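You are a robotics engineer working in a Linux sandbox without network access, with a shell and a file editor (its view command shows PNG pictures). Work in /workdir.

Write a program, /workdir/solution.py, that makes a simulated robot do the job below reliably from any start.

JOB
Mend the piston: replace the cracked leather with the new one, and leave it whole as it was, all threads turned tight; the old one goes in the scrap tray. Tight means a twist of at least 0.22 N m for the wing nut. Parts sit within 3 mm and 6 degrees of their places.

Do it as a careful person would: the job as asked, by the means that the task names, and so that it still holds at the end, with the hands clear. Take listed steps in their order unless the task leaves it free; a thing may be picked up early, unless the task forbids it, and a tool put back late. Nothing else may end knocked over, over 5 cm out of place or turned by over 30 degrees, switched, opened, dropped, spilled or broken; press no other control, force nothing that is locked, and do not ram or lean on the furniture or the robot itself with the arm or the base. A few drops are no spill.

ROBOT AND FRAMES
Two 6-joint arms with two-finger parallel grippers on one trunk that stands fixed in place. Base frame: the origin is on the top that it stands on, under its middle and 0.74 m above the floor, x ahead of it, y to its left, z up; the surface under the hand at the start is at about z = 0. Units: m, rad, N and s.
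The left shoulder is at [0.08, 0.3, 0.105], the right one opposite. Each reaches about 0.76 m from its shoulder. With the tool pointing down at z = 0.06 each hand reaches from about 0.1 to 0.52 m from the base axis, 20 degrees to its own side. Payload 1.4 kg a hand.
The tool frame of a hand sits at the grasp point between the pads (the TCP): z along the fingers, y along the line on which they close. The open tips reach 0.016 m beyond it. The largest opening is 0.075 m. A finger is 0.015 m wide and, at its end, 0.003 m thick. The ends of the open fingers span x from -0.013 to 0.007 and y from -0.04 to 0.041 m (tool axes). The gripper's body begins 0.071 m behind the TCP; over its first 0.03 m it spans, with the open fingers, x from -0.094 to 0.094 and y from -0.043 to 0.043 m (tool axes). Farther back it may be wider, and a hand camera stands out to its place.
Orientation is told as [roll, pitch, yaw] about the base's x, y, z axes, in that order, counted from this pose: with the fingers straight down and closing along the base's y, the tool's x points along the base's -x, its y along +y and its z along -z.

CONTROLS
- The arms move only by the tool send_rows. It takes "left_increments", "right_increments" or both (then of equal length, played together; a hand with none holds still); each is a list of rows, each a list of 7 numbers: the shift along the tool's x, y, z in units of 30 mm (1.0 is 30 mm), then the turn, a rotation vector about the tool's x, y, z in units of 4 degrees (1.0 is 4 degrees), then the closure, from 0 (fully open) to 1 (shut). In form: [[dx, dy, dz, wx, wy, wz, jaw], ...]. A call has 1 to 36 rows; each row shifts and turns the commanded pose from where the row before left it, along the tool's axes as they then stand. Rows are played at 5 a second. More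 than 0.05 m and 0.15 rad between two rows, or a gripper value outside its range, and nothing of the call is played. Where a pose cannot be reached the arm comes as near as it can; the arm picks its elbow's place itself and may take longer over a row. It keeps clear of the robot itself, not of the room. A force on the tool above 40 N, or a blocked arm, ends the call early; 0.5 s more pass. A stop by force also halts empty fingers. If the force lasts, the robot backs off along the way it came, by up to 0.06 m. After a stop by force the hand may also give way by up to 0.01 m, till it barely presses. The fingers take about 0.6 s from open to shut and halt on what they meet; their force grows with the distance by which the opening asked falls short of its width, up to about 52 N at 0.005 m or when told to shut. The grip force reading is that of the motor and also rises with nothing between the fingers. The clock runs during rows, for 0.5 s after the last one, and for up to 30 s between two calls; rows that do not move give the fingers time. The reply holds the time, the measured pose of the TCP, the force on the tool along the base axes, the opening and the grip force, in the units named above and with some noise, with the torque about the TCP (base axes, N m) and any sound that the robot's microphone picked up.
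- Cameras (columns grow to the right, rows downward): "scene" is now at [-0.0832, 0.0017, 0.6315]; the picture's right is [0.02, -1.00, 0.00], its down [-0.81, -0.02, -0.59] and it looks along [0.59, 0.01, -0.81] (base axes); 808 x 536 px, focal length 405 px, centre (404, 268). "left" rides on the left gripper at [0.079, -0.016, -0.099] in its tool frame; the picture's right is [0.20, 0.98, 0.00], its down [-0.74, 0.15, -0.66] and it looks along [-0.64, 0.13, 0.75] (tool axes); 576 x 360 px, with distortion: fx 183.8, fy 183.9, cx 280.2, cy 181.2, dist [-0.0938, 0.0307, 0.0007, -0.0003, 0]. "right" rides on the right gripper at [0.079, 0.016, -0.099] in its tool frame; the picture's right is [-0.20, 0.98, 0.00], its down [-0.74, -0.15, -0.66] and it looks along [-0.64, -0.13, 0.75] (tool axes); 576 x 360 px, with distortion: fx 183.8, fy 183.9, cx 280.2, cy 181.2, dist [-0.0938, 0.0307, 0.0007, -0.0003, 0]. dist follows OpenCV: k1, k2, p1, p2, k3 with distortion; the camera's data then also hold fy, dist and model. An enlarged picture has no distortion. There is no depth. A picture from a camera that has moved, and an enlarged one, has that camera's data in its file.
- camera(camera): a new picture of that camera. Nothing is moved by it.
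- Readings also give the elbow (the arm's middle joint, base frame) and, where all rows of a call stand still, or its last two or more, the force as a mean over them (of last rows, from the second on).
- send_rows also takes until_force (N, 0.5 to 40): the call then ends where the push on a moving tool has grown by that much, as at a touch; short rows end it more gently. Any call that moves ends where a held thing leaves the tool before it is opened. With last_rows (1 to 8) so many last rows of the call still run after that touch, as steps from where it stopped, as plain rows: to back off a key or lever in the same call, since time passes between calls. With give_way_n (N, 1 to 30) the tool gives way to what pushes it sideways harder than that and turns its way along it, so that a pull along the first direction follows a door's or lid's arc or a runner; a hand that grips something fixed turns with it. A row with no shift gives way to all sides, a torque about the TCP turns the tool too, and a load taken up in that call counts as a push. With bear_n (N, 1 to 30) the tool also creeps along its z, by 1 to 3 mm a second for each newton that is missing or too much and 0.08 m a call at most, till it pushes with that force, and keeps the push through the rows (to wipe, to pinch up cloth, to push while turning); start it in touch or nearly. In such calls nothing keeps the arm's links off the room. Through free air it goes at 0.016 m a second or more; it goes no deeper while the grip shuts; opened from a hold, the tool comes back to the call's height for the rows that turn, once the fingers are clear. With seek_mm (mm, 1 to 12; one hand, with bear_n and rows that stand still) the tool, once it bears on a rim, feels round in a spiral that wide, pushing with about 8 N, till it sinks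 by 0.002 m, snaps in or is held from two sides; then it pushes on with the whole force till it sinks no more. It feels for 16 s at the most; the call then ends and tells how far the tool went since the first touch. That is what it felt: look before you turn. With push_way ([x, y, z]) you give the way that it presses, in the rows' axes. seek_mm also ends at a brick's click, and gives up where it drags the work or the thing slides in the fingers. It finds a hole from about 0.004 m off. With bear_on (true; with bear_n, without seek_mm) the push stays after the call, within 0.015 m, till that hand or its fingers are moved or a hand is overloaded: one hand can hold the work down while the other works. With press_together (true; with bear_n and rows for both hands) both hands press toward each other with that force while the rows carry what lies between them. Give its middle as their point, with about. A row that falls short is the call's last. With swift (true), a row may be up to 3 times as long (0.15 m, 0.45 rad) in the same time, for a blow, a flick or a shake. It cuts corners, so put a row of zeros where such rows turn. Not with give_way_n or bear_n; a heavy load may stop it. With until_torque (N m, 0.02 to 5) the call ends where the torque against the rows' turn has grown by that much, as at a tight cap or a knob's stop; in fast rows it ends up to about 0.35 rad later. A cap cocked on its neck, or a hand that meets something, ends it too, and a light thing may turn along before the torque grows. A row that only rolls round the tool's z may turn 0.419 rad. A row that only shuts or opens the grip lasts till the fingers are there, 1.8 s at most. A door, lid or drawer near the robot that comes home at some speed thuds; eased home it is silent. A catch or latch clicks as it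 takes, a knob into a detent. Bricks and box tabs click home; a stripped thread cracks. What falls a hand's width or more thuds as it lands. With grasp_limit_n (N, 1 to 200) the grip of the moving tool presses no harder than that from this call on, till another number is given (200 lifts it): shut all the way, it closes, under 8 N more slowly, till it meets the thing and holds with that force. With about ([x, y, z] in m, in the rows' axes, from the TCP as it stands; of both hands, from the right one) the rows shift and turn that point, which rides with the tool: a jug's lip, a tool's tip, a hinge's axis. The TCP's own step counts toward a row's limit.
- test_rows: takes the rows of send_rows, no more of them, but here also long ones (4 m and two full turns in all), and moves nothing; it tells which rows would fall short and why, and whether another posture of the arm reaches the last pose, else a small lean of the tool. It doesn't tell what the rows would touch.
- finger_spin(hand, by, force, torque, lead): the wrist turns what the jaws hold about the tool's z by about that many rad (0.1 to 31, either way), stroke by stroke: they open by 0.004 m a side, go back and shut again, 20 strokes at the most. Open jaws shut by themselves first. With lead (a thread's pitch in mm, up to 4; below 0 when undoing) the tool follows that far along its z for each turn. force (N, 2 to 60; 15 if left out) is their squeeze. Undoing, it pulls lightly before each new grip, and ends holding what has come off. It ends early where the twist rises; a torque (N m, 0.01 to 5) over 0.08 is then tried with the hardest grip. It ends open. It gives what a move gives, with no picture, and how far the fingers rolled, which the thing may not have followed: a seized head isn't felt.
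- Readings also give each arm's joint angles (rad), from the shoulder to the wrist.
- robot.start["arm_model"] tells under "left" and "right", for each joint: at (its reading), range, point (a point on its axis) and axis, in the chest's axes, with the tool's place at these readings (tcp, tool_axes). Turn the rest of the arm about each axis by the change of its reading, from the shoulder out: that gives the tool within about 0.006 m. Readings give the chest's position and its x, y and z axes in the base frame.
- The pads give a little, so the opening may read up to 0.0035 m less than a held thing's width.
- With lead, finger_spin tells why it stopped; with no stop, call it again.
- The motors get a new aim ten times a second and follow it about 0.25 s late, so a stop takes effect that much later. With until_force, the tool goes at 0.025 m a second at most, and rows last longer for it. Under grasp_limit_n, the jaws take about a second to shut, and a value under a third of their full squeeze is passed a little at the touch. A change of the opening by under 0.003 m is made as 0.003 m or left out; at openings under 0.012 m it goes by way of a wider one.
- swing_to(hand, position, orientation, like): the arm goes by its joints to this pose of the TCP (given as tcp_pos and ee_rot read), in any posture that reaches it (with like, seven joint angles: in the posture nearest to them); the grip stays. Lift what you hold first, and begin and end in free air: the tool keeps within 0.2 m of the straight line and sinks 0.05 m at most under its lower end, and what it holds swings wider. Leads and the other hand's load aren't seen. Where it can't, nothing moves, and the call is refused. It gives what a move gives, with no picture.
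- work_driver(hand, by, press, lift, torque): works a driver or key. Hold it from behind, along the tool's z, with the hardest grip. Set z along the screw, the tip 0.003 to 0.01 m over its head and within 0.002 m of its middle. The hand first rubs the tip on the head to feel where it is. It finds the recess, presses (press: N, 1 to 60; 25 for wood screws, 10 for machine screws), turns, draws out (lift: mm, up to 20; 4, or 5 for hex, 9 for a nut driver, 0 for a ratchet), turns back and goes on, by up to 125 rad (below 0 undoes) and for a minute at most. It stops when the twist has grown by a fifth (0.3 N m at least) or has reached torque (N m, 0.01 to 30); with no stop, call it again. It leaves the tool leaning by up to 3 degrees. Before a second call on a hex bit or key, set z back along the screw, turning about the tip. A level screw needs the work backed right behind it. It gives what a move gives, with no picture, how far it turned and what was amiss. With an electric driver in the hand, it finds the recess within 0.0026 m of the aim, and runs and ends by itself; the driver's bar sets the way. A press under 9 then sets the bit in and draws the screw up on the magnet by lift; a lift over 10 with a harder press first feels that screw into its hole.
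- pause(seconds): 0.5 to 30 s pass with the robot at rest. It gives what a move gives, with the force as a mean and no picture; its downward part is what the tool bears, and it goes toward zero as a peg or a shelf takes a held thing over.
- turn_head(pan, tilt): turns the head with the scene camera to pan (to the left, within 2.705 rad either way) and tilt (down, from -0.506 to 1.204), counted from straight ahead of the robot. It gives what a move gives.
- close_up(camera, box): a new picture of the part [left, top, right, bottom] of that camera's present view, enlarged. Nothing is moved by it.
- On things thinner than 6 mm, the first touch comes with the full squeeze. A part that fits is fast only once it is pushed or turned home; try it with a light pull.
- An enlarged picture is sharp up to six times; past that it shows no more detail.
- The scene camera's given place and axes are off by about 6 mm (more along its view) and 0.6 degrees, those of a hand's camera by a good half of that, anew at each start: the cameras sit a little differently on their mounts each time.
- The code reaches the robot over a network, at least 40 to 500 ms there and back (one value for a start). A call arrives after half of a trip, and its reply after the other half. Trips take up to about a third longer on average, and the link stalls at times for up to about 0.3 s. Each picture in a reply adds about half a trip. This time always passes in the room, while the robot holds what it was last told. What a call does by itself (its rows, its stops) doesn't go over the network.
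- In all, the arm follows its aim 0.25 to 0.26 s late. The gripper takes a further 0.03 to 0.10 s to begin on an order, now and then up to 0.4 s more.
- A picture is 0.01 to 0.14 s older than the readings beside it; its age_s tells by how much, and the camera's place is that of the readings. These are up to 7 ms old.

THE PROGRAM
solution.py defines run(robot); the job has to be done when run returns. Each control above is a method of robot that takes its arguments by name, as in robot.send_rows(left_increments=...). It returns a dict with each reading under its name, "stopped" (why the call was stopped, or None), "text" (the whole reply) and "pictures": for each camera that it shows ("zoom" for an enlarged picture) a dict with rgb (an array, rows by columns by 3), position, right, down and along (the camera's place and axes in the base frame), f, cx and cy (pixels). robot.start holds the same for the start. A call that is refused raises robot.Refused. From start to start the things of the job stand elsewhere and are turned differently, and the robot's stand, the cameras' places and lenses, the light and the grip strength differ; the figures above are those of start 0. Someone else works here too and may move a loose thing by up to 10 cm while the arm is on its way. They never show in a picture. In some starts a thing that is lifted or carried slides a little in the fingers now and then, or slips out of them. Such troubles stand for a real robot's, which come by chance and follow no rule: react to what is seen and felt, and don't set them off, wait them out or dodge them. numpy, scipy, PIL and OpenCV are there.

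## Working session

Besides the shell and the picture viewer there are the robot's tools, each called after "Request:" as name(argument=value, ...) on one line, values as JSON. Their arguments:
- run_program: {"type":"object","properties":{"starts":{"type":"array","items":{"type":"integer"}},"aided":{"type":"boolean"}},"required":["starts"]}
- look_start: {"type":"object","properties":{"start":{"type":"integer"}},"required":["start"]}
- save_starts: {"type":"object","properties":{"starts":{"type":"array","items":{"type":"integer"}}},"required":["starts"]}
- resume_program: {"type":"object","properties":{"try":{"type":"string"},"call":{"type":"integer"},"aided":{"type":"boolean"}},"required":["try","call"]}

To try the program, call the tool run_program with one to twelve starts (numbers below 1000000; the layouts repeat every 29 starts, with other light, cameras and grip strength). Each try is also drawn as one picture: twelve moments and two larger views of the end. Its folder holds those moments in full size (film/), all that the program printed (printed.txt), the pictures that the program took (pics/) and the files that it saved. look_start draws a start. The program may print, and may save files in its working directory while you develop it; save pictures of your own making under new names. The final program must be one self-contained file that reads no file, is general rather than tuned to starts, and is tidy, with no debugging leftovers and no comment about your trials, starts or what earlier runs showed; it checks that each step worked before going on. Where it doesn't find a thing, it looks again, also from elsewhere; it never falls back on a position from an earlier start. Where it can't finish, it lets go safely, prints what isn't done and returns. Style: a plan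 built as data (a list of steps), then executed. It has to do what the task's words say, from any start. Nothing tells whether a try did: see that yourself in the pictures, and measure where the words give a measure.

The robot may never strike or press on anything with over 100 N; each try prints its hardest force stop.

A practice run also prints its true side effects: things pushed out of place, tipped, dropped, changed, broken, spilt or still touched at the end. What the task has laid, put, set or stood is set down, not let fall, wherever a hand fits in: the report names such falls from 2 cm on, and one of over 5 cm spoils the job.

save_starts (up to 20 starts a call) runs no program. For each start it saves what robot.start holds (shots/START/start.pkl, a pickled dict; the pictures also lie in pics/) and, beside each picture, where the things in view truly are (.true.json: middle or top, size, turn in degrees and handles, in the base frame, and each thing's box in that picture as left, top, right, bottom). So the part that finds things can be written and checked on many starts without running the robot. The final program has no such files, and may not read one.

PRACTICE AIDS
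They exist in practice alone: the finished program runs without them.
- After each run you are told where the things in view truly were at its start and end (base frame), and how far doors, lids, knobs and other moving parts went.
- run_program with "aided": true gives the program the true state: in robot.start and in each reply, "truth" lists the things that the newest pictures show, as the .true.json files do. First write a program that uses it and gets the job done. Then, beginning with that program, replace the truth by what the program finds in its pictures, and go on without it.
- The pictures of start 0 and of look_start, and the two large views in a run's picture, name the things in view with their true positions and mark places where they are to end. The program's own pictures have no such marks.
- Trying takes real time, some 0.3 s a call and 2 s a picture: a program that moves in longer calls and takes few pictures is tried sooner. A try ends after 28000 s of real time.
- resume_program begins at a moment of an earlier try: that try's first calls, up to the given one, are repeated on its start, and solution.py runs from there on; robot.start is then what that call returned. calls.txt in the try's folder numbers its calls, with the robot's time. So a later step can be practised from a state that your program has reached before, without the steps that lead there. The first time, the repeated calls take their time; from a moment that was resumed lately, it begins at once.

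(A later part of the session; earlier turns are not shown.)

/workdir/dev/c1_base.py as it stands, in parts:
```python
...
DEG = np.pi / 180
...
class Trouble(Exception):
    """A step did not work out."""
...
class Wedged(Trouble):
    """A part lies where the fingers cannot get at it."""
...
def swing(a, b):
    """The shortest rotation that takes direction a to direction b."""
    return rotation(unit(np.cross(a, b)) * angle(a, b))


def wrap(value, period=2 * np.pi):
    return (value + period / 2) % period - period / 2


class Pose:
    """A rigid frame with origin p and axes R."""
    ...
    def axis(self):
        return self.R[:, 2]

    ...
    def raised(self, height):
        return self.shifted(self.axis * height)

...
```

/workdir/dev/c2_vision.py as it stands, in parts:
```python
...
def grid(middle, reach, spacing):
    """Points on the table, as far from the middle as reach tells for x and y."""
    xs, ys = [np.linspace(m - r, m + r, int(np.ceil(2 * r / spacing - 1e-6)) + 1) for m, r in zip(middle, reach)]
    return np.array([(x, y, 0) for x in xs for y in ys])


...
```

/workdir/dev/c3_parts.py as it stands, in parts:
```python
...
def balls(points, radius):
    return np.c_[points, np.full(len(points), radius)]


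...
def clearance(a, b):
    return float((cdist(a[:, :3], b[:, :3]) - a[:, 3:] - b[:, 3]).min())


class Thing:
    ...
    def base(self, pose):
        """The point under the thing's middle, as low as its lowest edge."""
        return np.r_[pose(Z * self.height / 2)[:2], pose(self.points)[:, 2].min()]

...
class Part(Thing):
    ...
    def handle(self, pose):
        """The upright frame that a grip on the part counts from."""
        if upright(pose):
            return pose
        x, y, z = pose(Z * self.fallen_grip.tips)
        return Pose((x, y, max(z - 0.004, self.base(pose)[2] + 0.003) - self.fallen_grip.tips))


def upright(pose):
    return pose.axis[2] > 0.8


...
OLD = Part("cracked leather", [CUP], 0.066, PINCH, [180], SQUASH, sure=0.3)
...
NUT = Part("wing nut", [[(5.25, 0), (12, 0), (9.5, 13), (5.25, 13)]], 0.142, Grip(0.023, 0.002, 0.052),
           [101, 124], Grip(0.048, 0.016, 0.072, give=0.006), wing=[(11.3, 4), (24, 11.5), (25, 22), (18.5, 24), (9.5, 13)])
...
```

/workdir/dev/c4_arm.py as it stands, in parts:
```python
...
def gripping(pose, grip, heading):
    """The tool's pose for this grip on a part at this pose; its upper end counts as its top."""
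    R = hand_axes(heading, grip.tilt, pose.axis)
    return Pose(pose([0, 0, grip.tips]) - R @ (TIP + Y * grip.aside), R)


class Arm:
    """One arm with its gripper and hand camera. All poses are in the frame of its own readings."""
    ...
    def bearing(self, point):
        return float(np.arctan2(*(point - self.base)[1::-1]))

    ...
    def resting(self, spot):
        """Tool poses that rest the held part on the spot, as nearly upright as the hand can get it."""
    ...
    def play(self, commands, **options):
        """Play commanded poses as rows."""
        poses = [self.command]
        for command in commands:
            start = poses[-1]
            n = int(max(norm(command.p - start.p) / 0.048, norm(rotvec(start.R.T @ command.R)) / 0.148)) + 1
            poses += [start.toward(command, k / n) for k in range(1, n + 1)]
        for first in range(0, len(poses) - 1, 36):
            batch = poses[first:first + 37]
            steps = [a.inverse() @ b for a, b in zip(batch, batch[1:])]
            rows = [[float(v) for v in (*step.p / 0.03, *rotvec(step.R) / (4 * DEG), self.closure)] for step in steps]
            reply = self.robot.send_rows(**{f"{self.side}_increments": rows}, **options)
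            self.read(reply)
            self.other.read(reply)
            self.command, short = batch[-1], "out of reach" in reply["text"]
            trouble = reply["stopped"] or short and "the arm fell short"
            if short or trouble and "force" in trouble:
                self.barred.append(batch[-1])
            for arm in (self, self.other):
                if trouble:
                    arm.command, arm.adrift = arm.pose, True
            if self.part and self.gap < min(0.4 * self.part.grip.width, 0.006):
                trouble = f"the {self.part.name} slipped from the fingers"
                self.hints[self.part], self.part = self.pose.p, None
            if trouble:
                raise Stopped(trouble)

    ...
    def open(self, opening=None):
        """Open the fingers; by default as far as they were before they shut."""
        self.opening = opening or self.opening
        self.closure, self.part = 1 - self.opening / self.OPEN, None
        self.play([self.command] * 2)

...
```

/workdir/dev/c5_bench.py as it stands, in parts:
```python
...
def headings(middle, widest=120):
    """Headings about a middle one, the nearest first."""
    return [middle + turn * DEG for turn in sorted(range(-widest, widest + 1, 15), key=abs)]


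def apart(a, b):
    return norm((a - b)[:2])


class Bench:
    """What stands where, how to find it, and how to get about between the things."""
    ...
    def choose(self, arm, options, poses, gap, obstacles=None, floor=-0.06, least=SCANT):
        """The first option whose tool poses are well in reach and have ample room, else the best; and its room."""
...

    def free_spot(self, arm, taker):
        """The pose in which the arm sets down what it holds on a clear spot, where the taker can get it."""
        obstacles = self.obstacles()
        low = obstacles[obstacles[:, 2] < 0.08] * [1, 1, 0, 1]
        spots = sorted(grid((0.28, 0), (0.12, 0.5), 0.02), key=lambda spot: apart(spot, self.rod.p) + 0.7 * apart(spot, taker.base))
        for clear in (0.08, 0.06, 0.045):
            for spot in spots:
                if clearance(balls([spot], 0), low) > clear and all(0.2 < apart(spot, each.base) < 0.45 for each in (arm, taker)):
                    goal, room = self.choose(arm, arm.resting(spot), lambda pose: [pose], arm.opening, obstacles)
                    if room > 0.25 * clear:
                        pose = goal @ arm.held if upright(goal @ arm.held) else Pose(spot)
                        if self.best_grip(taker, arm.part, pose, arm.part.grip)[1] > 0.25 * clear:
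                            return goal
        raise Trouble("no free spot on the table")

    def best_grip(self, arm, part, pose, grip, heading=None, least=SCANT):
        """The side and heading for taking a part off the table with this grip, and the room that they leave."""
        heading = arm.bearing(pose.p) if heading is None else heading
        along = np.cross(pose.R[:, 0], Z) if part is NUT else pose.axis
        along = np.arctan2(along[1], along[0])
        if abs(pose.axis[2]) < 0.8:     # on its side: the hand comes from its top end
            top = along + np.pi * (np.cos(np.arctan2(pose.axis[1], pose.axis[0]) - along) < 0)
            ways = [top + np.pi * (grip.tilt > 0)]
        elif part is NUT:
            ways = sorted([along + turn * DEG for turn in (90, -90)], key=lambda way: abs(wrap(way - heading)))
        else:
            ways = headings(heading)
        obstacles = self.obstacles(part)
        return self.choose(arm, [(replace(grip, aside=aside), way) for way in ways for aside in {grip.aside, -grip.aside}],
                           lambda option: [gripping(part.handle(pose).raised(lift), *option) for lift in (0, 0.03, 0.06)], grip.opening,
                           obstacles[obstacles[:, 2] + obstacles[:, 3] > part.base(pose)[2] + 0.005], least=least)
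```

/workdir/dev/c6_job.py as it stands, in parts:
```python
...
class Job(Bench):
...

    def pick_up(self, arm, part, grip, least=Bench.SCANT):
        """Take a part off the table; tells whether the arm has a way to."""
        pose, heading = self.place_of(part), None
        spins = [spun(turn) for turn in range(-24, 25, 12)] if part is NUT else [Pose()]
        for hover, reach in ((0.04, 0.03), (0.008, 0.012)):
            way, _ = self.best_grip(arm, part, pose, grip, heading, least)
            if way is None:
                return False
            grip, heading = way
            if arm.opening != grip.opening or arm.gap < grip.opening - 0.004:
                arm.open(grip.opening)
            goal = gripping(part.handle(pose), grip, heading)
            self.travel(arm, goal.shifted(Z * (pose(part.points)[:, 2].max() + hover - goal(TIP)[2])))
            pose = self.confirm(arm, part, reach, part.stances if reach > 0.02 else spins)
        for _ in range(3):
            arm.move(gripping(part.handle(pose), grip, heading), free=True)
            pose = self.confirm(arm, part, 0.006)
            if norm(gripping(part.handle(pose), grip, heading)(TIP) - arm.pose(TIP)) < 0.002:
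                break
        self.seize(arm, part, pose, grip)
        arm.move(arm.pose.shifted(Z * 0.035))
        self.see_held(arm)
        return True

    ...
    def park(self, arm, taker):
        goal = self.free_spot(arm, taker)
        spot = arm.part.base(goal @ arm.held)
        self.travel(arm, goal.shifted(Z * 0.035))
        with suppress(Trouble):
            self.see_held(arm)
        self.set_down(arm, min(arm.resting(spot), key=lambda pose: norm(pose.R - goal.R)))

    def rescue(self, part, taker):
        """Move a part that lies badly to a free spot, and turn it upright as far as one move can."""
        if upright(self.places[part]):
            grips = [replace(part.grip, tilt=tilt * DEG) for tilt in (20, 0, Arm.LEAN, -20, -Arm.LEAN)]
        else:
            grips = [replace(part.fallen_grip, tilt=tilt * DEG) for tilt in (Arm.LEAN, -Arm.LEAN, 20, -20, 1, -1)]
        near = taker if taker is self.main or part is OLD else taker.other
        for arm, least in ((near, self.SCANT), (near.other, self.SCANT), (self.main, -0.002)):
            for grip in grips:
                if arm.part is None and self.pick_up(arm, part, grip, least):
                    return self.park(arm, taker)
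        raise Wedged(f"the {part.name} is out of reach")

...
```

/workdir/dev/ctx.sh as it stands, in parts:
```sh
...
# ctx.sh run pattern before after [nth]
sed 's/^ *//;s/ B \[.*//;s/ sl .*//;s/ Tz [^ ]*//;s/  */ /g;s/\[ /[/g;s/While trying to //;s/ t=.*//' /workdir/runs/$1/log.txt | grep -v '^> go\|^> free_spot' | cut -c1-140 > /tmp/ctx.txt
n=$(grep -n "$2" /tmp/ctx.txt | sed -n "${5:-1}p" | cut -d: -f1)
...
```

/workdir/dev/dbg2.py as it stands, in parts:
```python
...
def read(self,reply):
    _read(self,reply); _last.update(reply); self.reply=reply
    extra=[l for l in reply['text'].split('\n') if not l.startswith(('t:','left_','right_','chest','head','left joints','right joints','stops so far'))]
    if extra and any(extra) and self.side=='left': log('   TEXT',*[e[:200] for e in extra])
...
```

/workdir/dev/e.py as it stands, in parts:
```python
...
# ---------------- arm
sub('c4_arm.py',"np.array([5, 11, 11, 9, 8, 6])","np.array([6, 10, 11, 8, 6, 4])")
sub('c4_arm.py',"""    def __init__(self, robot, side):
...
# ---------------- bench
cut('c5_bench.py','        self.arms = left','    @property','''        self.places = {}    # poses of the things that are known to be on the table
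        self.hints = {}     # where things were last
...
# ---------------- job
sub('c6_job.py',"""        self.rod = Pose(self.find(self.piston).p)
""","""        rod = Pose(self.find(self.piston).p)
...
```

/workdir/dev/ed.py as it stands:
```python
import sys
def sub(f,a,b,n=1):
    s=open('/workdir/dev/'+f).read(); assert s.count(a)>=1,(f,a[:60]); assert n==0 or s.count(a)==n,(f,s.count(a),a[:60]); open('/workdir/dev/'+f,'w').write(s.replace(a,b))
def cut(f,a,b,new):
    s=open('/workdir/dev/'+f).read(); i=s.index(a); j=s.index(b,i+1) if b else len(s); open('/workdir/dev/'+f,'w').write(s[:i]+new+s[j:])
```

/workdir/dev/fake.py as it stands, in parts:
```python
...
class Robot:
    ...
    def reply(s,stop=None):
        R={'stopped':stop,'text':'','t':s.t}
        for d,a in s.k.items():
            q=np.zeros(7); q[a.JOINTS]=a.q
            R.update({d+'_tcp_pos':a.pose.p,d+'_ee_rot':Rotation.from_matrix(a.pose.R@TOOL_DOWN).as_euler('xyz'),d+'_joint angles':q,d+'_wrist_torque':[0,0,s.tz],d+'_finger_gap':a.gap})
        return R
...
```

```bash
cd /workdir/dev && python3 - <<'E'
from ed import *
sub('c4_arm.py','''            self.command, short = batch[-1], "out of reach" in reply["text"]
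''','''            self.command, short = batch[-1], "out of reach" in reply["text"] and np.abs(rows)[:, :6].max() > 1e-6
''')
E
cat fake.py
```

```text
# offline stand-in: kinematics + crude contacts, perfect vision
import sys,os,pickle,json,glob,time
os.makedirs('/tmp/fk%d'%os.getpid(),exist_ok=True); os.chdir('/tmp/fk%d'%os.getpid())
exec(''.join(open(f).read() for f in sorted(glob.glob('/workdir/dev/c[1-9]_*.py'))))
np.set_printoptions(precision=1,suppress=True,linewidth=200)
class Robot:
    class Refused(Exception): pass
    def __init__(s,n,seed=0,events=''):
        s.start=pickle.load(open(f'/workdir/shots/{n}/start.pkl','rb')); T={t['name']:t for t in json.load(open(f'/workdir/shots/{n}/pics/000_scene.true.json'))['things']}
        tp=lambda k,d=0: Pose([*T[k]['centre'][:2],0],rotation(Z*(T[k]['yaw']+d)*DEG))
        s.rod=Pose(tp('wing nut').p); s.w={NEW:tp('new leather'),TRAY:tp('scrap tray'),LEAFLET:tp('piston leaflet',90)@Pose([-.0965,0,0])}
        for p in (OLD,SEAT,DISC,WEIGHT,COLLAR): s.w[p]=s.rod.raised(p.seat)
        s.w[NUT]=tp('wing nut').raised(.142); s.turn=0.; s.engaged=True; s.joined=True
        s.k={d:Arm(s,d,{}) for d in ('left','right')}; s.hold={'left':None,'right':None}; s.t=0; s.calls=0; s.pics=0; s.rng=np.random.default_rng(seed); s.events=events; s.tz=0; s.minroom=(1,''); s.note=[]; s.carried=0
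        for a in s.k.values(): a.q=a.joints.copy(); a.qc=a.q.copy(); a.cl=0
    def onrod(s,p): return apart(s.w[p].p,s.rod.p)<.006 and s.w[p].p[2]<.152
    def held(s,d,tool):
        h=s.hold[d]
        if not h: return
        p,rel=h; new=tool@rel
        if p is NUT and s.engaged:
            old=s.w[NUT]; dy=wrap(np.arctan2(new.R[1,0],new.R[0,0])-np.arctan2(old.R[1,0],old.R[0,0])); s.turn+=dy
            z=.142+s.turn*PITCH/2/np.pi; s.w[NUT]=Pose(s.rod([0,0,z]),rotation(Z*dy)@old.R); s.tz=(.07 if dy<0 else -.1)+max(0,.25-s.turn*1.1)*(dy<=0)
            if z>.152: s.engaged=False; s.hold[d]=(p,tool.inverse()@s.w[NUT])
            return
        if p is NUT and apart(new.p,s.rod.p)<.002 and new.p[2]<.151: s.engaged=True; s.turn=.009/PITCH*2*np.pi; s.w[NUT]=Pose(s.rod([0,0,.151]),swing(new.axis,Z)@new.R); return
        if p is OLD and s.joined and norm(new.p-s.w[SEAT].raised(-.003).p)>.005: s.joined=False
        if p is SEAT and s.joined and 'r' in s.events and s.onrod(OLD): s.joined=False
        s.w[p]=new
        if p is SEAT and s.joined and not any(x and x[0] is OLD for x in s.hold.values()): s.w[OLD]=new.raised(-.003)
    def fall(s,p):
        f=s.w[p]
        if p is NUT and s.engaged: return
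        if apart(f.p,s.rod.p)<.004 and f.p[2]<.153: z=p.seat; s.w[p]=s.rod.raised(z); drop=f.p[2]-z
        else:
            low=f(p.points)[:,2].min()-(.003 if p is SEAT and s.joined else 0); drop=low; q=f.p.copy(); up=np.sign(f.axis[2])
            if low>.02:
                while True:
                    q=f.p+s.rng.normal(size=3)*.05
                    if apart(q,s.rod.p)>.1 and .12<q[0]<.4 and all(apart(q,o.p)>.06 for k,o in s.w.items() if k is not p) and all(apart(q,a.base)>.13 for a in s.k.values()): break
                if 'f' in s.events: up=s.rng.choice([1,-1])
                elif p is not OLD: up=1
            s.w[p]=Pose([*q[:2],(0 if up>0 else p.height)+(.003 if p is SEAT and s.joined and up>0 else 0)],swing(f.axis,Z*up+1e-6)@f.R)
            side=[x for x in p.fallen if abs(x.axis[2])<.8]
            if side and not (p is SEAT and s.joined):
                if low>.02 and 'l' in s.events and s.rng.random()<.6: s.w[p]=side[s.rng.integers(len(side))].shifted(q*[1,1,0])
                elif low<=.02 and abs(f.axis[2])<.7: x=max(side,key=lambda x:x.axis@f.axis); s.w[p]=x.shifted(p.base(f)*[1,1,0])
            if low>.02 and s.w[p].axis[2]<.8: s.note.append('lies %.0f'%(np.degrees(np.arccos(s.w[p].axis[2]))))
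        if p is SEAT and s.joined: s.w[OLD]=s.w[p].raised(-.003)
        if drop>.01: s.note.append('fall %s %.0f'%(p.name,drop*1e3))
    def send_rows(s,left_increments=None,right_increments=None,**o):
        d='left' if left_increments else 'right'; a=s.k[d]; s.calls+=1; s.t+=.7; stop=None
        rows=left_increments or right_increments; assert len(rows)<=36
        for r in rows:
            r=np.array(r); assert norm(r[:3])*.03<=.05 and norm(r[3:6])*4*DEG<=.15 and 0<=r[6]<=1; s.t+=.2
            a.command=a.command@Pose(r[:3]*.03,rotation(r[3:6]*4*DEG)); a.qc=a.solve(a.command,a.qc)
            assert a.slack(a.qc)>-1e-3,'limit'
            h=s.hold[d]; a.part=h and h[0]; sag=a.sag(a.qc); a.part=None
            a.q=np.clip(a.q,a.qc-sag-a.FRICTION,a.qc-sag+a.FRICTION); tool=a.forward(a.q)[0]
            if h:
                f=tool@h[1]; low=f(h[0].points)[:,2].min()-(h[0].seat if apart(f.p,s.rod.p)<.006 else 0)
                if low<0 and not(h[0] is NUT and s.engaged): tool=tool.shifted(-Z*low)
            a.pose=tool; s.held(d,tool)
            for p in (NEW,TRAY,SEAT,DISC,WEIGHT,COLLAR,NUT):
                if 'm' in s.events and s.w[p].p[2]<.01 and not (h and h[0] is p) and .1<norm(tool.p-s.w[p].p)<.15 and s.rng.random()<.015 and not(p is TRAY and apart(s.w[OLD].p,s.w[p].p)<.07):
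                    q=s.w[p].p+rotation(Z*s.rng.random()*7)@X*s.rng.uniform(.05,.1); r_=.07*(p is TRAY)
                    if apart(q,s.rod.p)>.1+r_ and .1<q[0]<.42 and all(apart(q,o.p)>.06+r_+.07*(k is TRAY) for k,o in s.w.items() if k is not p) and all(apart(q,a.base)>.12+r_ for a in s.k.values()) and s.w[LEAFLET].inverse()(q)[0]<-.04-r_: s.w[p]=Pose(q,s.w[p].R); s.note.append('moved '+p.name)
            if h and 's' in s.events and not(h[0] is NUT and s.engaged) and s.rng.random()<.003 and not (h[0] is OLD and s.joined):
                s.hold[d]=None; s.fall(h[0]); a.gap=(1-a.cl)*.075; stop='the held thing left the tool'; a.command=tool; a.qc=a.q.copy(); s.note.append('slip '+h[0].name); break
            if r[6]!=a.cl:
                gap=(1-r[6])*.075
                if r[6]>a.cl and not h:
                    tip=tool(TIP); a.gap=gap
                    for p in (NUT,COLLAR,WEIGHT,DISC,SEAT,NEW,OLD):
                        if any(x and x[0] is p for x in s.hold.values()): continue
                        if abs(s.w[p].axis[2])<.8 and s.w[p].p[2]<.06:
                            if norm(tip-s.w[p](Z*p.fallen_grip.tips))<.022: s.hold[d]=(p,tool.inverse()@s.w[p]); a.gap=p.fallen_grip.width; break
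                            continue
                        if s.w[p].axis[2]<-.8 and p not in (NEW,OLD) and norm(tip-s.w[p](Z*p.fallen_grip.tips))<.012: s.hold[d]=(p,tool.inverse()@s.w[p]); a.gap=p.fallen_grip.width; break
                        l=s.w[p].inverse()(tip); wall=p in(NEW,OLD) and abs(np.hypot(*l[:2])-.0265)<.006
                        if (np.hypot(*l[:2])<.012 or wall) and -.005<l[2]<p.height+.003 and not(p is SEAT and (l[2]<.01 and s.joined)):
                            s.hold[d]=(p,tool.inverse()@s.w[p]); a.gap=max(gap,.0036 if wall else p.grip.width if p not in (NEW,OLD) else .05); break
                elif r[6]<a.cl:
                    a.gap=gap; s.hold[d]=None
                    if h and not(h[0] is OLD and s.joined) and not any(x and x[0] is h[0] for x in s.hold.values()): s.fall(h[0])
                a.cl=r[6]
            own=np.vstack(a.bulk(a.q,a.gap)[:2])
            for name,ob in (('leaflet',LEAFLET.bulk_at(s.w[LEAFLET])),)+((('piston',piston_with(*[p for p in (OLD,NEW,SEAT,DISC,WEIGHT,COLLAR,NUT) if s.onrod(p)]).bulk_at(s.rod)),) if apart(tool(TIP),s.rod.p)>.04 else ()):
                s.minroom=min(s.minroom,(round(float(((cdist(own[:,:3],ob[:,:3])-ob[:,3]).min(1)-own[:,3]).min()),3),name,s.step))
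        return s.reply(stop)
    def reply(s,stop=None):
        R={'stopped':stop,'text':'','t':s.t}
        for d,a in s.k.items():
            q=np.zeros(7); q[a.JOINTS]=a.q
            R.update({d+'_tcp_pos':a.pose.p,d+'_ee_rot':Rotation.from_matrix(a.pose.R@TOOL_DOWN).as_euler('xyz'),d+'_joint angles':q,d+'_wrist_torque':[0,0,s.tz],d+'_finger_gap':a.gap})
        return R
    def swing_to(s,hand,position,orientation,like):
        a=s.k[hand]; a.command=Pose(position,Rotation.from_euler('xyz',orientation).as_matrix()@TOOL_DOWN); return s.reply()
    def truth(s,shape):
        if shape is FINGERS.shape: return []
        if shape is VISE.shape: return [s.rod]
        if shape is PAIR.shape: return [s.w[OLD]] if s.joined else []
        for t,p in s.w.items():
            if shape is t.shape or shape is getattr(t,'gripped',0): return [] if t is SEAT and s.joined else [p]
        return [s.rod]
def zoom(self,points,margin):
    R.pics+=1; v=View.__new__(View); v.__dict__.update(self.whole.__dict__); v.covers=[]; return v
Camera.zoom=zoom
View.warmth=lambda s,pts: 1. if apart(pts.mean(0),R.w[NEW].p)<.01 else 0.
def locate(view,shape,guesses,reach,depth,tilt=0):
    for p in R.truth(shape):
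        for g in guesses:
            if norm(p.p-g.p)<1.3*reach+.002 and angle(p.axis,g.axis)<.5 and view.shows(view.project(p.p+p.axis*.01*(1+9*(p is R.rod)))):
                if shape.round: return .8,Pose(p.p,swing(g.axis,p.axis)@g.R)
                return .8,(p if p.R[:,0]@g.R[:,0]>=0 else p@Pose(R=rotation(Z*np.pi)))
    return .1,guesses[0]
def refine(views,shape,pose,tilt=0): return .8,pose
def scan(view,shape,stances,middle,reach,spacing):
    return [p for p in R.truth(shape) if (abs(p.p[:2]-np.array(middle)[:2])<np.array(reach)+.03).all() and view.shows(view.project(p.p)) and min(angle(p.axis,s.axis) for s in stances)<.5]
_m=Job.meeting
def meeting(s,t):
    r=_m(s,t); R.meet=r and ((r[0].p*1e3).round().astype(int).tolist(),round(r[1]/DEG),round(r[2]/DEG)); return r
Job.meeting=meeting
def mk(w,f):
    def g(*a):
        R.step=w; return f(*a)
    return g
PLAN=[(w,mk(w,f),*a) for w,f,*a in PLAN]
if __name__=='__main__':
  for n in eval(sys.argv[1]):
    R=Robot(n%29,n,sys.argv[2] if len(sys.argv)>2 else ''); t0=time.time(); out=[]
    import builtins
    def print(*a): out.append(' '.join(map(str,a)).replace('While trying to ','')[:150])
    run(R)
    ok=all(R.onrod(p) and abs(R.w[p].p[2]-p.seat)<.002 and R.w[p].axis[2]>0 for p in (NEW,SEAT,DISC,WEIGHT,COLLAR,NUT)) and apart(R.w[OLD].p,R.w[TRAY].p)<.02
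    builtins.print(n,'OK' if ok else 'FAIL','t %.0f calls %d pics %d cpu %.0f'%(R.t,R.calls,R.pics,time.time()-t0),R.minroom[:2],getattr(R,'meet',0),R.note[-4:] if not ok else len(R.note),len(out) if ok else [o for k,o in enumerate(out[-8:-1]) if o not in out[-8:-1][:k]],flush=True)
```

```bash
cd /workdir/dev && sed -n '/> start_nut/,$p' ../runs/045_start140/log.txt | sed 's/^ *//;s/ B \[.*//;s/ sl .*//;s/ Tz [^ ]*//;s/  */ /g;s/\[ /[/g;s/While trying to //;s/ t=.*//' | grep -v '^mv\|^> go' | cut -c1-120 | head -90
```

```text
> start_nut
> pick_up left wing nut .
see 169 nut 0.89 at [158.1 105.2 2.4] d [-0.3 -2.4 -4.5] ax [1. 0.8]
see 170 nut 0.79 at [158.6 103.7 2.7] d [0.7 1.3 0.5] ax [-1. -1.]
see 171 nut 0.84 at [158.4 102.4 2.6] d [1.3 0.2 -0.1] ax [0.4 0.1]
see 172 nut 0.82 at [157.3 102.1 2.6] d [0.6 -1. -0. ] ax [-0. -0.]
see 173 nut 0.81 at [157.3 102.2 2.6] d [-0. -0. 0.] ax [-0. 0.]
shut gap 22.8 37.4
see 174 nut 0.81 at [157.5 102.1 37.6] d [0.2 2.9 -0.3] ax [-0.1 -0.3]
> align 0.2599
TEXT stopped in row 4 (left hand): the held thing left the tool; the commanded pose is now the measured one
!!! start the wing nut on its thread: the wing nut slipped from the fingers.
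> recover
> start_nut
> find wing nut
see 176 nut 0.64 at [182.2 98.8 14.2] d [0.2 0.4 -1. ] ax [-1.8 -0.6]
see 177 nut 0.53 at [183. 99.8 15.1] d [2.5 2.3 -6.8] ax [1.8 -2.6]
see 178 nut 0.42 at [182.4 101.5 17.3] d [-2.8 -0.9 2.6] ax [-9.2 -5.5]
see 179 nut 0.30 at [174.1 87.4 6.7] d [13.6 15.9 -1.6] ax [-0.9 3.7]
< find P[182 99 14]
> rescue wing nut left
> pick_up left wing nut . 0.008
> pick_up left wing nut . 0.008
> pick_up left wing nut . 0.008
> pick_up left wing nut . 0.008
> pick_up left wing nut . 0.008
> pick_up left wing nut . 0.008
> pick_up right wing nut . 0.008
> pick_up right wing nut . 0.008
> pick_up right wing nut . 0.008
> pick_up right wing nut . 0.008
> pick_up right wing nut . 0.008
see 180 nut 0.83 at [171. 75.7 20. ] d [-25.1 7.8 -0.7] ax [-2.5 1.2]
see 181 nut 0.77 at [172.2 76.2 19. ] d [1.2 0. 1.2] ax [-0.4 1. ]
see 182 nut 0.70 at [174.8 75.7 18.5] d [1.3 0.8 2.2] ax [-0.5 -0.4]
see 183 nut 0.75 at [174.9 76. 18.4] d [0.3 -0.1 -0. ] ax [0. -0.2]
see 184 nut 0.76 at [175. 75.9 18.4] d [-0. 0. 0.1] ax [0.4 -1.6]
shut gap 48.7 33.7
see 185 nut 0.78 at [177. 76.3 53.9] d [0.7 0.6 -0.6] ax [0.7 -0. ]
> park right left
> free_spot right left
< free_spot P[240 22 18]
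see 186 nut 0.82 at [231.9 29.4 46.1] d [0. 1. 1.1] ax [-0.1 -0. ]
> set_down right P[239 23 17]
see 187 nut 0.38 at [240.2 23.6 15.2] d [1.4 0.3 7. ] ax [-1. -2.5]
> find wing nut
see 189 nut 0.80 at [248.3 44.3 15.9] d [-0.3 1.1 -3. ] ax [3.7 -0.4]
see 190 nut 0.58 at [249.7 42.9 13.6] d [-0.2 0.4 0.9] ax [-4.5 -2.3]
see 191 nut 0.51 at [246.1 46.7 20.2] d [-1.3 -0.4 2.6] ax [-11.3 -5.7]
see 192 nut 0.57 at [247. 45.9 18.7] d [-1.1 1.3 -2.4] ax [3.1 -5.8]
< find P[248 44 16]
> rescue wing nut left
> pick_up left wing nut . 0.008
> pick_up left wing nut . 0.008
> pick_up left wing nut . 0.008
> pick_up left wing nut . 0.008
> pick_up left wing nut . 0.008
> pick_up left wing nut . 0.008
see 193 nut 0.83 at [247.7 42.6 21.5] d [-1.6 4.9 -2.9] ax [-0.8 -0.5]
see 194 nut 0.74 at [246.4 40.4 21.7] d [-2.5 -0.6 0.2] ax [-0.3 -0.1]
see 195 nut 0.72 at [246.4 38.8 22. ] d [-1.2 0.9 0.7] ax [0.2 0.1]
see 196 nut 0.70 at [246.3 38.7 22.2] d [-0.1 0.2 -0.2] ax [-0. -0.1]
shut gap 48.6 37.3
see 197 nut 0.65 at [245.4 39. 55.8] d [-0.2 1.1 -0.8] ax [3.1 -1.1]
see 197 nut 0.65 at [245.3 39. 55.8] d [-0.1 16.3 13.1] ax [2.7 -52.7]
> park left left
> free_spot left left
< free_spot P[300 320 20]
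see 198 nut 0.72 at [300.2 330.2 42.1] d [1.7 -2.3 1.1] ax [1.6 1.8]
> set_down left P[298 320 23]
see 199 nut 0.29 at [293.9 329.5 9.6] d [-5. 4.1 -1.3] ax [-0.4 -0.5]
> find wing nut
see 201 nut 0.76 at [286.5 331. 8.4] d [0. 0.1 0.4] ax [2.7 -2.2]
see 202 nut 0.69 at [287.6 330.2 6.7] d [-2.1 2.6 -6.2] ax [-3.7 14.9]
see 203 nut 0.45 at [387.6 396.6 41.9] d [-39.5 25.8 -1.3] ax [-2. -0.5]
see 204 nut 0.38 at [245.9 160.8 -7.6] d [11.1 -2.7 -0.3] ax [2. 1.4]
< find P[287 331 8]
> rescue wing nut left
> pick_up left wing nut . 0.008
> pick_up left wing nut . 0.008
> pick_up left wing nut . 0.008
> pick_up left wing nut . 0.008
> pick_up left wing nut . 0.008
see 205 nut 0.69 at [289.1 327. 10.4] d [2. 2.9 3.7] ax [-0.8 0.8]
see 206 nut 0.75 at [291.4 325.7 12. ] d [1.5 2.4 1.3] ax [0.6 -0.2]
see 207 nut 0.67 at [293. 325.9 11.9] d [1.5 -0.2 0.2] ax [0.2 0. ]
see 208 nut 0.74 at [293.2 325.8 12.1] d [0.2 0.2 0. ] ax [-0.4 0.2]
shut gap 48.4 33.2
see 209 nut 0.74 at [292. 325.2 44.3] d [0.1 0.4 -0.1] ax [1.1 -0.3]
> park left left
```

```bash
cd /workdir/dev && python3 - <<'E'
from ed import *
cut('c5_bench.py','    def free_spot(self, arm, taker):','    def best_grip(','''    def free_spot(self, arm, taker):
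        """The pose in which the arm sets down what it holds on a clear spot, where the taker can get it.

        A part that will not yet stand there needs room for another turn by the same arm."""
        part, obstacles = arm.part, self.obstacles()
        stands = upright(arm.resting(self.rod.p)[0] @ arm.held)
        grip = part.grip if stands else replace(part.fallen_grip, tilt=Arm.LEAN * DEG)
        taker = taker if stands or part is OLD else arm
        low = obstacles[obstacles[:, 2] < 0.08] * [1, 1, 0, 1]
        spots = sorted(grid((0.28, 0), (0.12, 0.5), 0.02), key=lambda spot: apart(spot, self.rod.p) + 0.7 * apart(spot, taker.base))
        for clear in (0.08, 0.06, 0.045):
            for spot in spots:
                if clearance(balls([spot], 0), low) > clear and all(0.2 < apart(spot, each.base) < 0.45 for each in (arm, taker)):
                    goal, room = self.choose(arm, arm.resting(spot), lambda pose: [pose], arm.opening, obstacles)
                    if room > 0.25 * clear:
                        pose = goal @ arm.held
                        pose = Pose(spot, swing(pose.axis, Z) @ pose.R) if stands else pose
                        if self.best_grip(taker, part, pose, grip)[1] > 0.25 * clear:
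                            return goal
        raise Trouble("no free spot on the table")

''')
s=open('c5_bench.py').read(); i=s.index('    def best_grip(')
s=s[:i]+'''    def best_grip(self, arm, part, pose, grip, heading=None, least=SCANT):
        """The grip and heading for taking a part off the table, and the room that they leave.

        On a part that lies on its side, the grip's tilt counts as a lean toward the part's top end."""
        heading = arm.bearing(pose.p) if heading is None else heading
        along = np.cross(pose.R[:, 0], Z) if part is NUT else pose.axis
        along = along * (-1 if along[:2] @ pose.axis[:2] < 0 else 1)
        along = np.arctan2(along[1], along[0])
        if abs(pose.axis[2]) < 0.8:
            ways = [(grip, along + np.pi), (replace(grip, tilt=-grip.tilt), along)]
        elif part is NUT:
            ways = [(grip, along + turn * DEG) for turn in (90, -90)]
        else:
            ways = [(replace(grip, aside=aside), way) for way in headings(heading) for aside in {grip.aside, -grip.aside}]
        obstacles = self.obstacles(part)
        return self.choose(arm, sorted(ways, key=lambda way: abs(wrap(way[1] - heading))),
                           lambda way: [gripping(part.handle(pose).raised(lift), *way) for lift in (0, 0.03, 0.06)], grip.opening,
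                           obstacles[obstacles[:, 2] + obstacles[:, 3] > part.base(pose)[2] + 0.005], least=least)


'''
open('c5_bench.py','w').write(s)
sub('c6_job.py','''    def pick_up(self, arm, part, grip, least=Bench.SCANT):''','''    def pick_up(self, arm, part, kind, least=Bench.SCANT):''')
sub('c6_job.py','''self.best_grip(arm, part, pose, grip, heading, least)''','''self.best_grip(arm, part, pose, kind, heading, least)''')
cut('c6_job.py','''        if upright(self.places[part]):
            grips = [replace''','''        raise Wedged(''','''        stands = upright(self.places[part])
        tilts = (20, 0, Arm.LEAN, -20, -Arm.LEAN) if stands else (Arm.LEAN, 20, 0, -20, -Arm.LEAN)
        for least, tilt, arm in product((self.SCANT, -0.002), tilts, (taker, taker.other)):
            if self.pick_up(arm, part, replace(part.grip if stands else part.fallen_grip, tilt=tilt * DEG), least):
                return self.park(arm, taker)
''')
E
tail -c 300 c5_bench.py | cat -A | tail -4; sed -n '/def rescue/,/def fetch/p' c6_job.py; (python3 fake.py "range(29,58)" msfl > /tmp/f1.txt &  python3 fake.py "range(58,87)" msfl > /tmp/f2.txt; wait) & sleep 570; cat /tmp/f1.txt /tmp/f2.txt | grep -c OK; cat /tmp/f1.txt /tmp/f2.txt | wc -l
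```

```text
                           lambda way: [gripping(part.handle(pose).raised(lift), *way) for lift in (0, 0.03, 0.06)], grip.opening,$
                           obstacles[obstacles[:, 2] + obstacles[:, 3] > part.base(pose)[2] + 0.005], least=least)$
$
$
    def rescue(self, part, taker):
        """Move a part that lies badly to a free spot, and turn it upright as far as one move can."""
        stands = upright(self.places[part])
        tilts = (20, 0, Arm.LEAN, -20, -Arm.LEAN) if stands else (Arm.LEAN, 20, 0, -20, -Arm.LEAN)
        for least, tilt, arm in product((self.SCANT, -0.002), tilts, (taker, taker.other)):
            if self.pick_up(arm, part, replace(part.grip if stands else part.fallen_grip, tilt=tilt * DEG), least):
                return self.park(arm, taker)
        raise Wedged(f"the {part.name} is out of reach")

    def fetch(self, arm, part):
28
43
```

```bash
cd /workdir/dev; pgrep -fa fake.py; cat /tmp/f1.txt /tmp/f2.txt | grep -c OK; cat /tmp/f1.txt /tmp/f2.txt | wc -l; grep -h FAIL /tmp/f1.txt /tmp/f2.txt | sed 's/ t [0-9]* calls.*) \[/ [/' | cut -c1-330
```

```text
31
58
33 FAIL ['moved wing nut', 'fall collar 162', 'slip collar', 'moved collar'] ['fit the valve disc: the valve disc slipped from the fingers.', 'fit the collar: the collar slipped from the fingers.', 'fit the collar: the collar is nowhere to be seen.']
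34 FAIL ['slip collar', 'lies 90', 'fall collar 182', 'slip collar'] ['fit the valve disc: the valve disc is not where it was expected.', 'fit the collar: the collar slipped from the fingers.']
38 FAIL ['lies 180', 'fall valve seat 182', 'slip valve seat'] ['fit the valve seat: the valve seat slipped from the fingers.', 'fit the valve seat: no free way for the arm.']
44 FAIL ['fall cracked leather 121', 'slip cracked leather', 'moved valve disc', 'moved valve disc'] ['fit the valve disc: the valve disc is not where it was expected.', 'fit the collar: the collar is not where it was expected.', 'fit the collar: no free way for the arm.']
47 FAIL ['fall cracked leather 171', 'slip cracked leather', 'moved collar', 'moved wing nut'] ['set the valve weight aside: the valve weight slipped from the fingers.', 'set the valve seat aside: the valve seat slipped from the fingers.', 'set the valve seat aside: the valve seat is nowhere to be seen.']
50 FAIL ['slip valve seat', 'lies 90', 'fall valve disc 177', 'slip valve disc'] ['fit the valve seat: the valve seat slipped from the fingers.', 'fit the valve disc: the valve disc is not where it was expected.', 'fit the valve disc: the valve disc slipped from the fingers.', 'fit the valve disc: the valve disc is out of reach.
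51 FAIL ['moved valve weight', 'lies 180', 'fall valve disc 114', 'slip valve disc'] ['fit the new leather: the new leather slipped from the fingers.', 'fit the valve disc: the valve disc slipped from the fingers.', 'fit the valve disc: the valve disc is nowhere to be seen.']
52 FAIL ['slip new leather', 'lies 90', 'fall valve disc 166', 'slip valve disc'] ['fit the valve seat: the valve seat is not where it was expected.', 'fit the valve disc: the valve disc slipped from the fingers.', 'fit the valve disc: the valve disc is nowhere to be seen.']
54 FAIL ['moved wing nut', 'lies 90', 'fall valve disc 180', 'slip valve disc'] ['fit the valve disc: the valve disc slipped from the fingers.', 'fit the valve disc: no free way for the arm.']
55 FAIL ['moved valve disc', 'lies 86', 'fall valve seat 35', 'slip valve seat'] ['fit the valve seat: the valve seat slipped from the fingers.', 'fit the valve disc: the valve disc is not where it was expected.', 'fit the valve disc: no free way for the arm.']
56 FAIL t 1349 calls 363 pics 349 cpu 29 (0.015, 'leaflet') 0 ['moved wing nut', 'moved collar', 'moved collar', 'moved collar'] ['set the valve weight aside: the valve weight slipped from the fingers.', 'set the valve weight aside: the valve weight is nowhere to be seen.']
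57 FAIL ['slip valve disc', 'moved collar', 'fall collar 19', 'slip collar'] ['fit the collar: the collar slipped from the fingers.', 'start the wing nut on its thread: the wing nut is not where it was expected.', 'start the wing nut on its thread: no free way for the arm.']
59 FAIL ['moved wing nut', 'slip valve seat', 'fall valve seat 19', 'slip valve seat'] ['set the valve weight aside: the valve weight slipped from the fingers.', 'pull the cracked leather off the valve seat: the valve seat in the cracked leather slipped from the fingers.', 'pull the cracked leather off the valve seat: the valve 
60 FAIL ['slip valve seat', 'lies 180', 'fall wing nut 182', 'slip wing nut'] ['fit the valve seat: the valve seat slipped from the fingers.', 'start the wing nut on its thread: the wing nut slipped from the fingers.', 'start the wing nut on its thread: the wing nut is nowhere to be seen.']
61 FAIL ['moved valve disc', 'moved wing nut', 'fall new leather 32', 'slip new leather'] ['fit the new leather: the new leather slipped from the fingers.', 'fit the valve disc: the valve disc is not where it was expected.', 'fit the valve disc: no free way for the arm.']
65 FAIL t 1302 calls 327 pics 338 cpu 39 (0.022, 'piston') 0 ['lies 180', 'fall wing nut 26', 'slip wing nut'] ['unscrew the wing nut and set it aside: the wing nut slipped from the fingers.', 'unscrew the wing nut and set it aside: the wing nut is nowhere to be seen.']
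66 FAIL ['moved wing nut', 'moved wing nut', 'fall new leather 35', 'slip new leather'] ['fit the new leather: the new leather slipped from the fingers.', 'fit the valve disc: the valve disc is not where it was expected.', 'fit the valve disc: no free way for the arm.']
68 FAIL t 1399 calls 408 pics 368 cpu 38 (0.023, 'piston') 0 ['lies 180', 'fall valve disc 153', 'slip valve disc', 'moved valve disc'] ['unscrew the wing nut and set it aside: the wing nut is not seen on the rod.', 'set the valve disc aside: the valve disc slipped from the fingers.', 'set the valve disc aside: the valve disc is
73 FAIL ['slip valve seat', 'fall cracked leather 102', 'slip cracked leather', 'moved new leather'] ['fit the new leather: the new leather is not where it was expected.', 'fit the valve disc: no free way for the arm.']
75 FAIL ['moved wing nut', 'lies 180', 'fall wing nut 176', 'slip wing nut'] ['fit the collar: the collar is not where it was expected.', 'start the wing nut on its thread: the wing nut is not where it was expected.', 'start the wing nut on its thread: the wing nut slipped from the fingers.', 'start the wing nut on its thread: t
78 FAIL ['lies 86', 'fall valve seat 167', 'slip valve seat'] ['fit the valve seat: the valve seat slipped from the fingers.', 'fit the valve seat: the valve seat is out of reach.']
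79 FAIL t 1413 calls 375 pics 337 cpu 52 (0.01, 'leaflet') 0 ['lies 180', 'fall wing nut 160', 'slip wing nut'] ['unscrew the wing nut and set it aside: the wing nut slipped from the fingers.', 'unscrew the wing nut and set it aside: the wing nut is nowhere to be seen.']
80 FAIL ['lies 86', 'fall valve seat 183', 'slip valve seat', 'moved collar'] ['set the valve seat aside: the valve seat slipped from the fingers.', 'fit the valve disc: the valve disc is not where it was expected.', 'fit the valve disc: no free way for the arm.']
81 FAIL ['moved valve seat', 'lies 86', 'fall valve seat 179', 'slip valve seat'] ['fit the valve seat: the valve seat is not where it was expected.', 'fit the valve seat: the valve seat slipped from the fingers.', 'fit the valve seat: the valve seat is nowhere to be seen.']
82 FAIL ['fall valve disc 174', 'slip valve disc', 'moved collar', 'moved collar'] ['set the valve disc aside: the valve disc slipped from the fingers.', 'fit the valve disc: the valve disc slipped from the fingers.', 'fit the valve disc: the valve disc is nowhere to be seen.']
83 FAIL ['slip new leather', 'moved wing nut', 'fall new leather 21', 'slip new leather'] ['fit the new leather: the new leather slipped from the fingers.', 'fit the collar: the collar is not where it was expected.', 'fit the collar: no free way for the arm.']
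85 FAIL ['moved wing nut', 'lies 86', 'fall valve seat 191', 'slip valve seat'] ['set the valve seat aside: the valve seat slipped from the fingers.', 'fit the valve seat: the valve seat is out of reach.']
```

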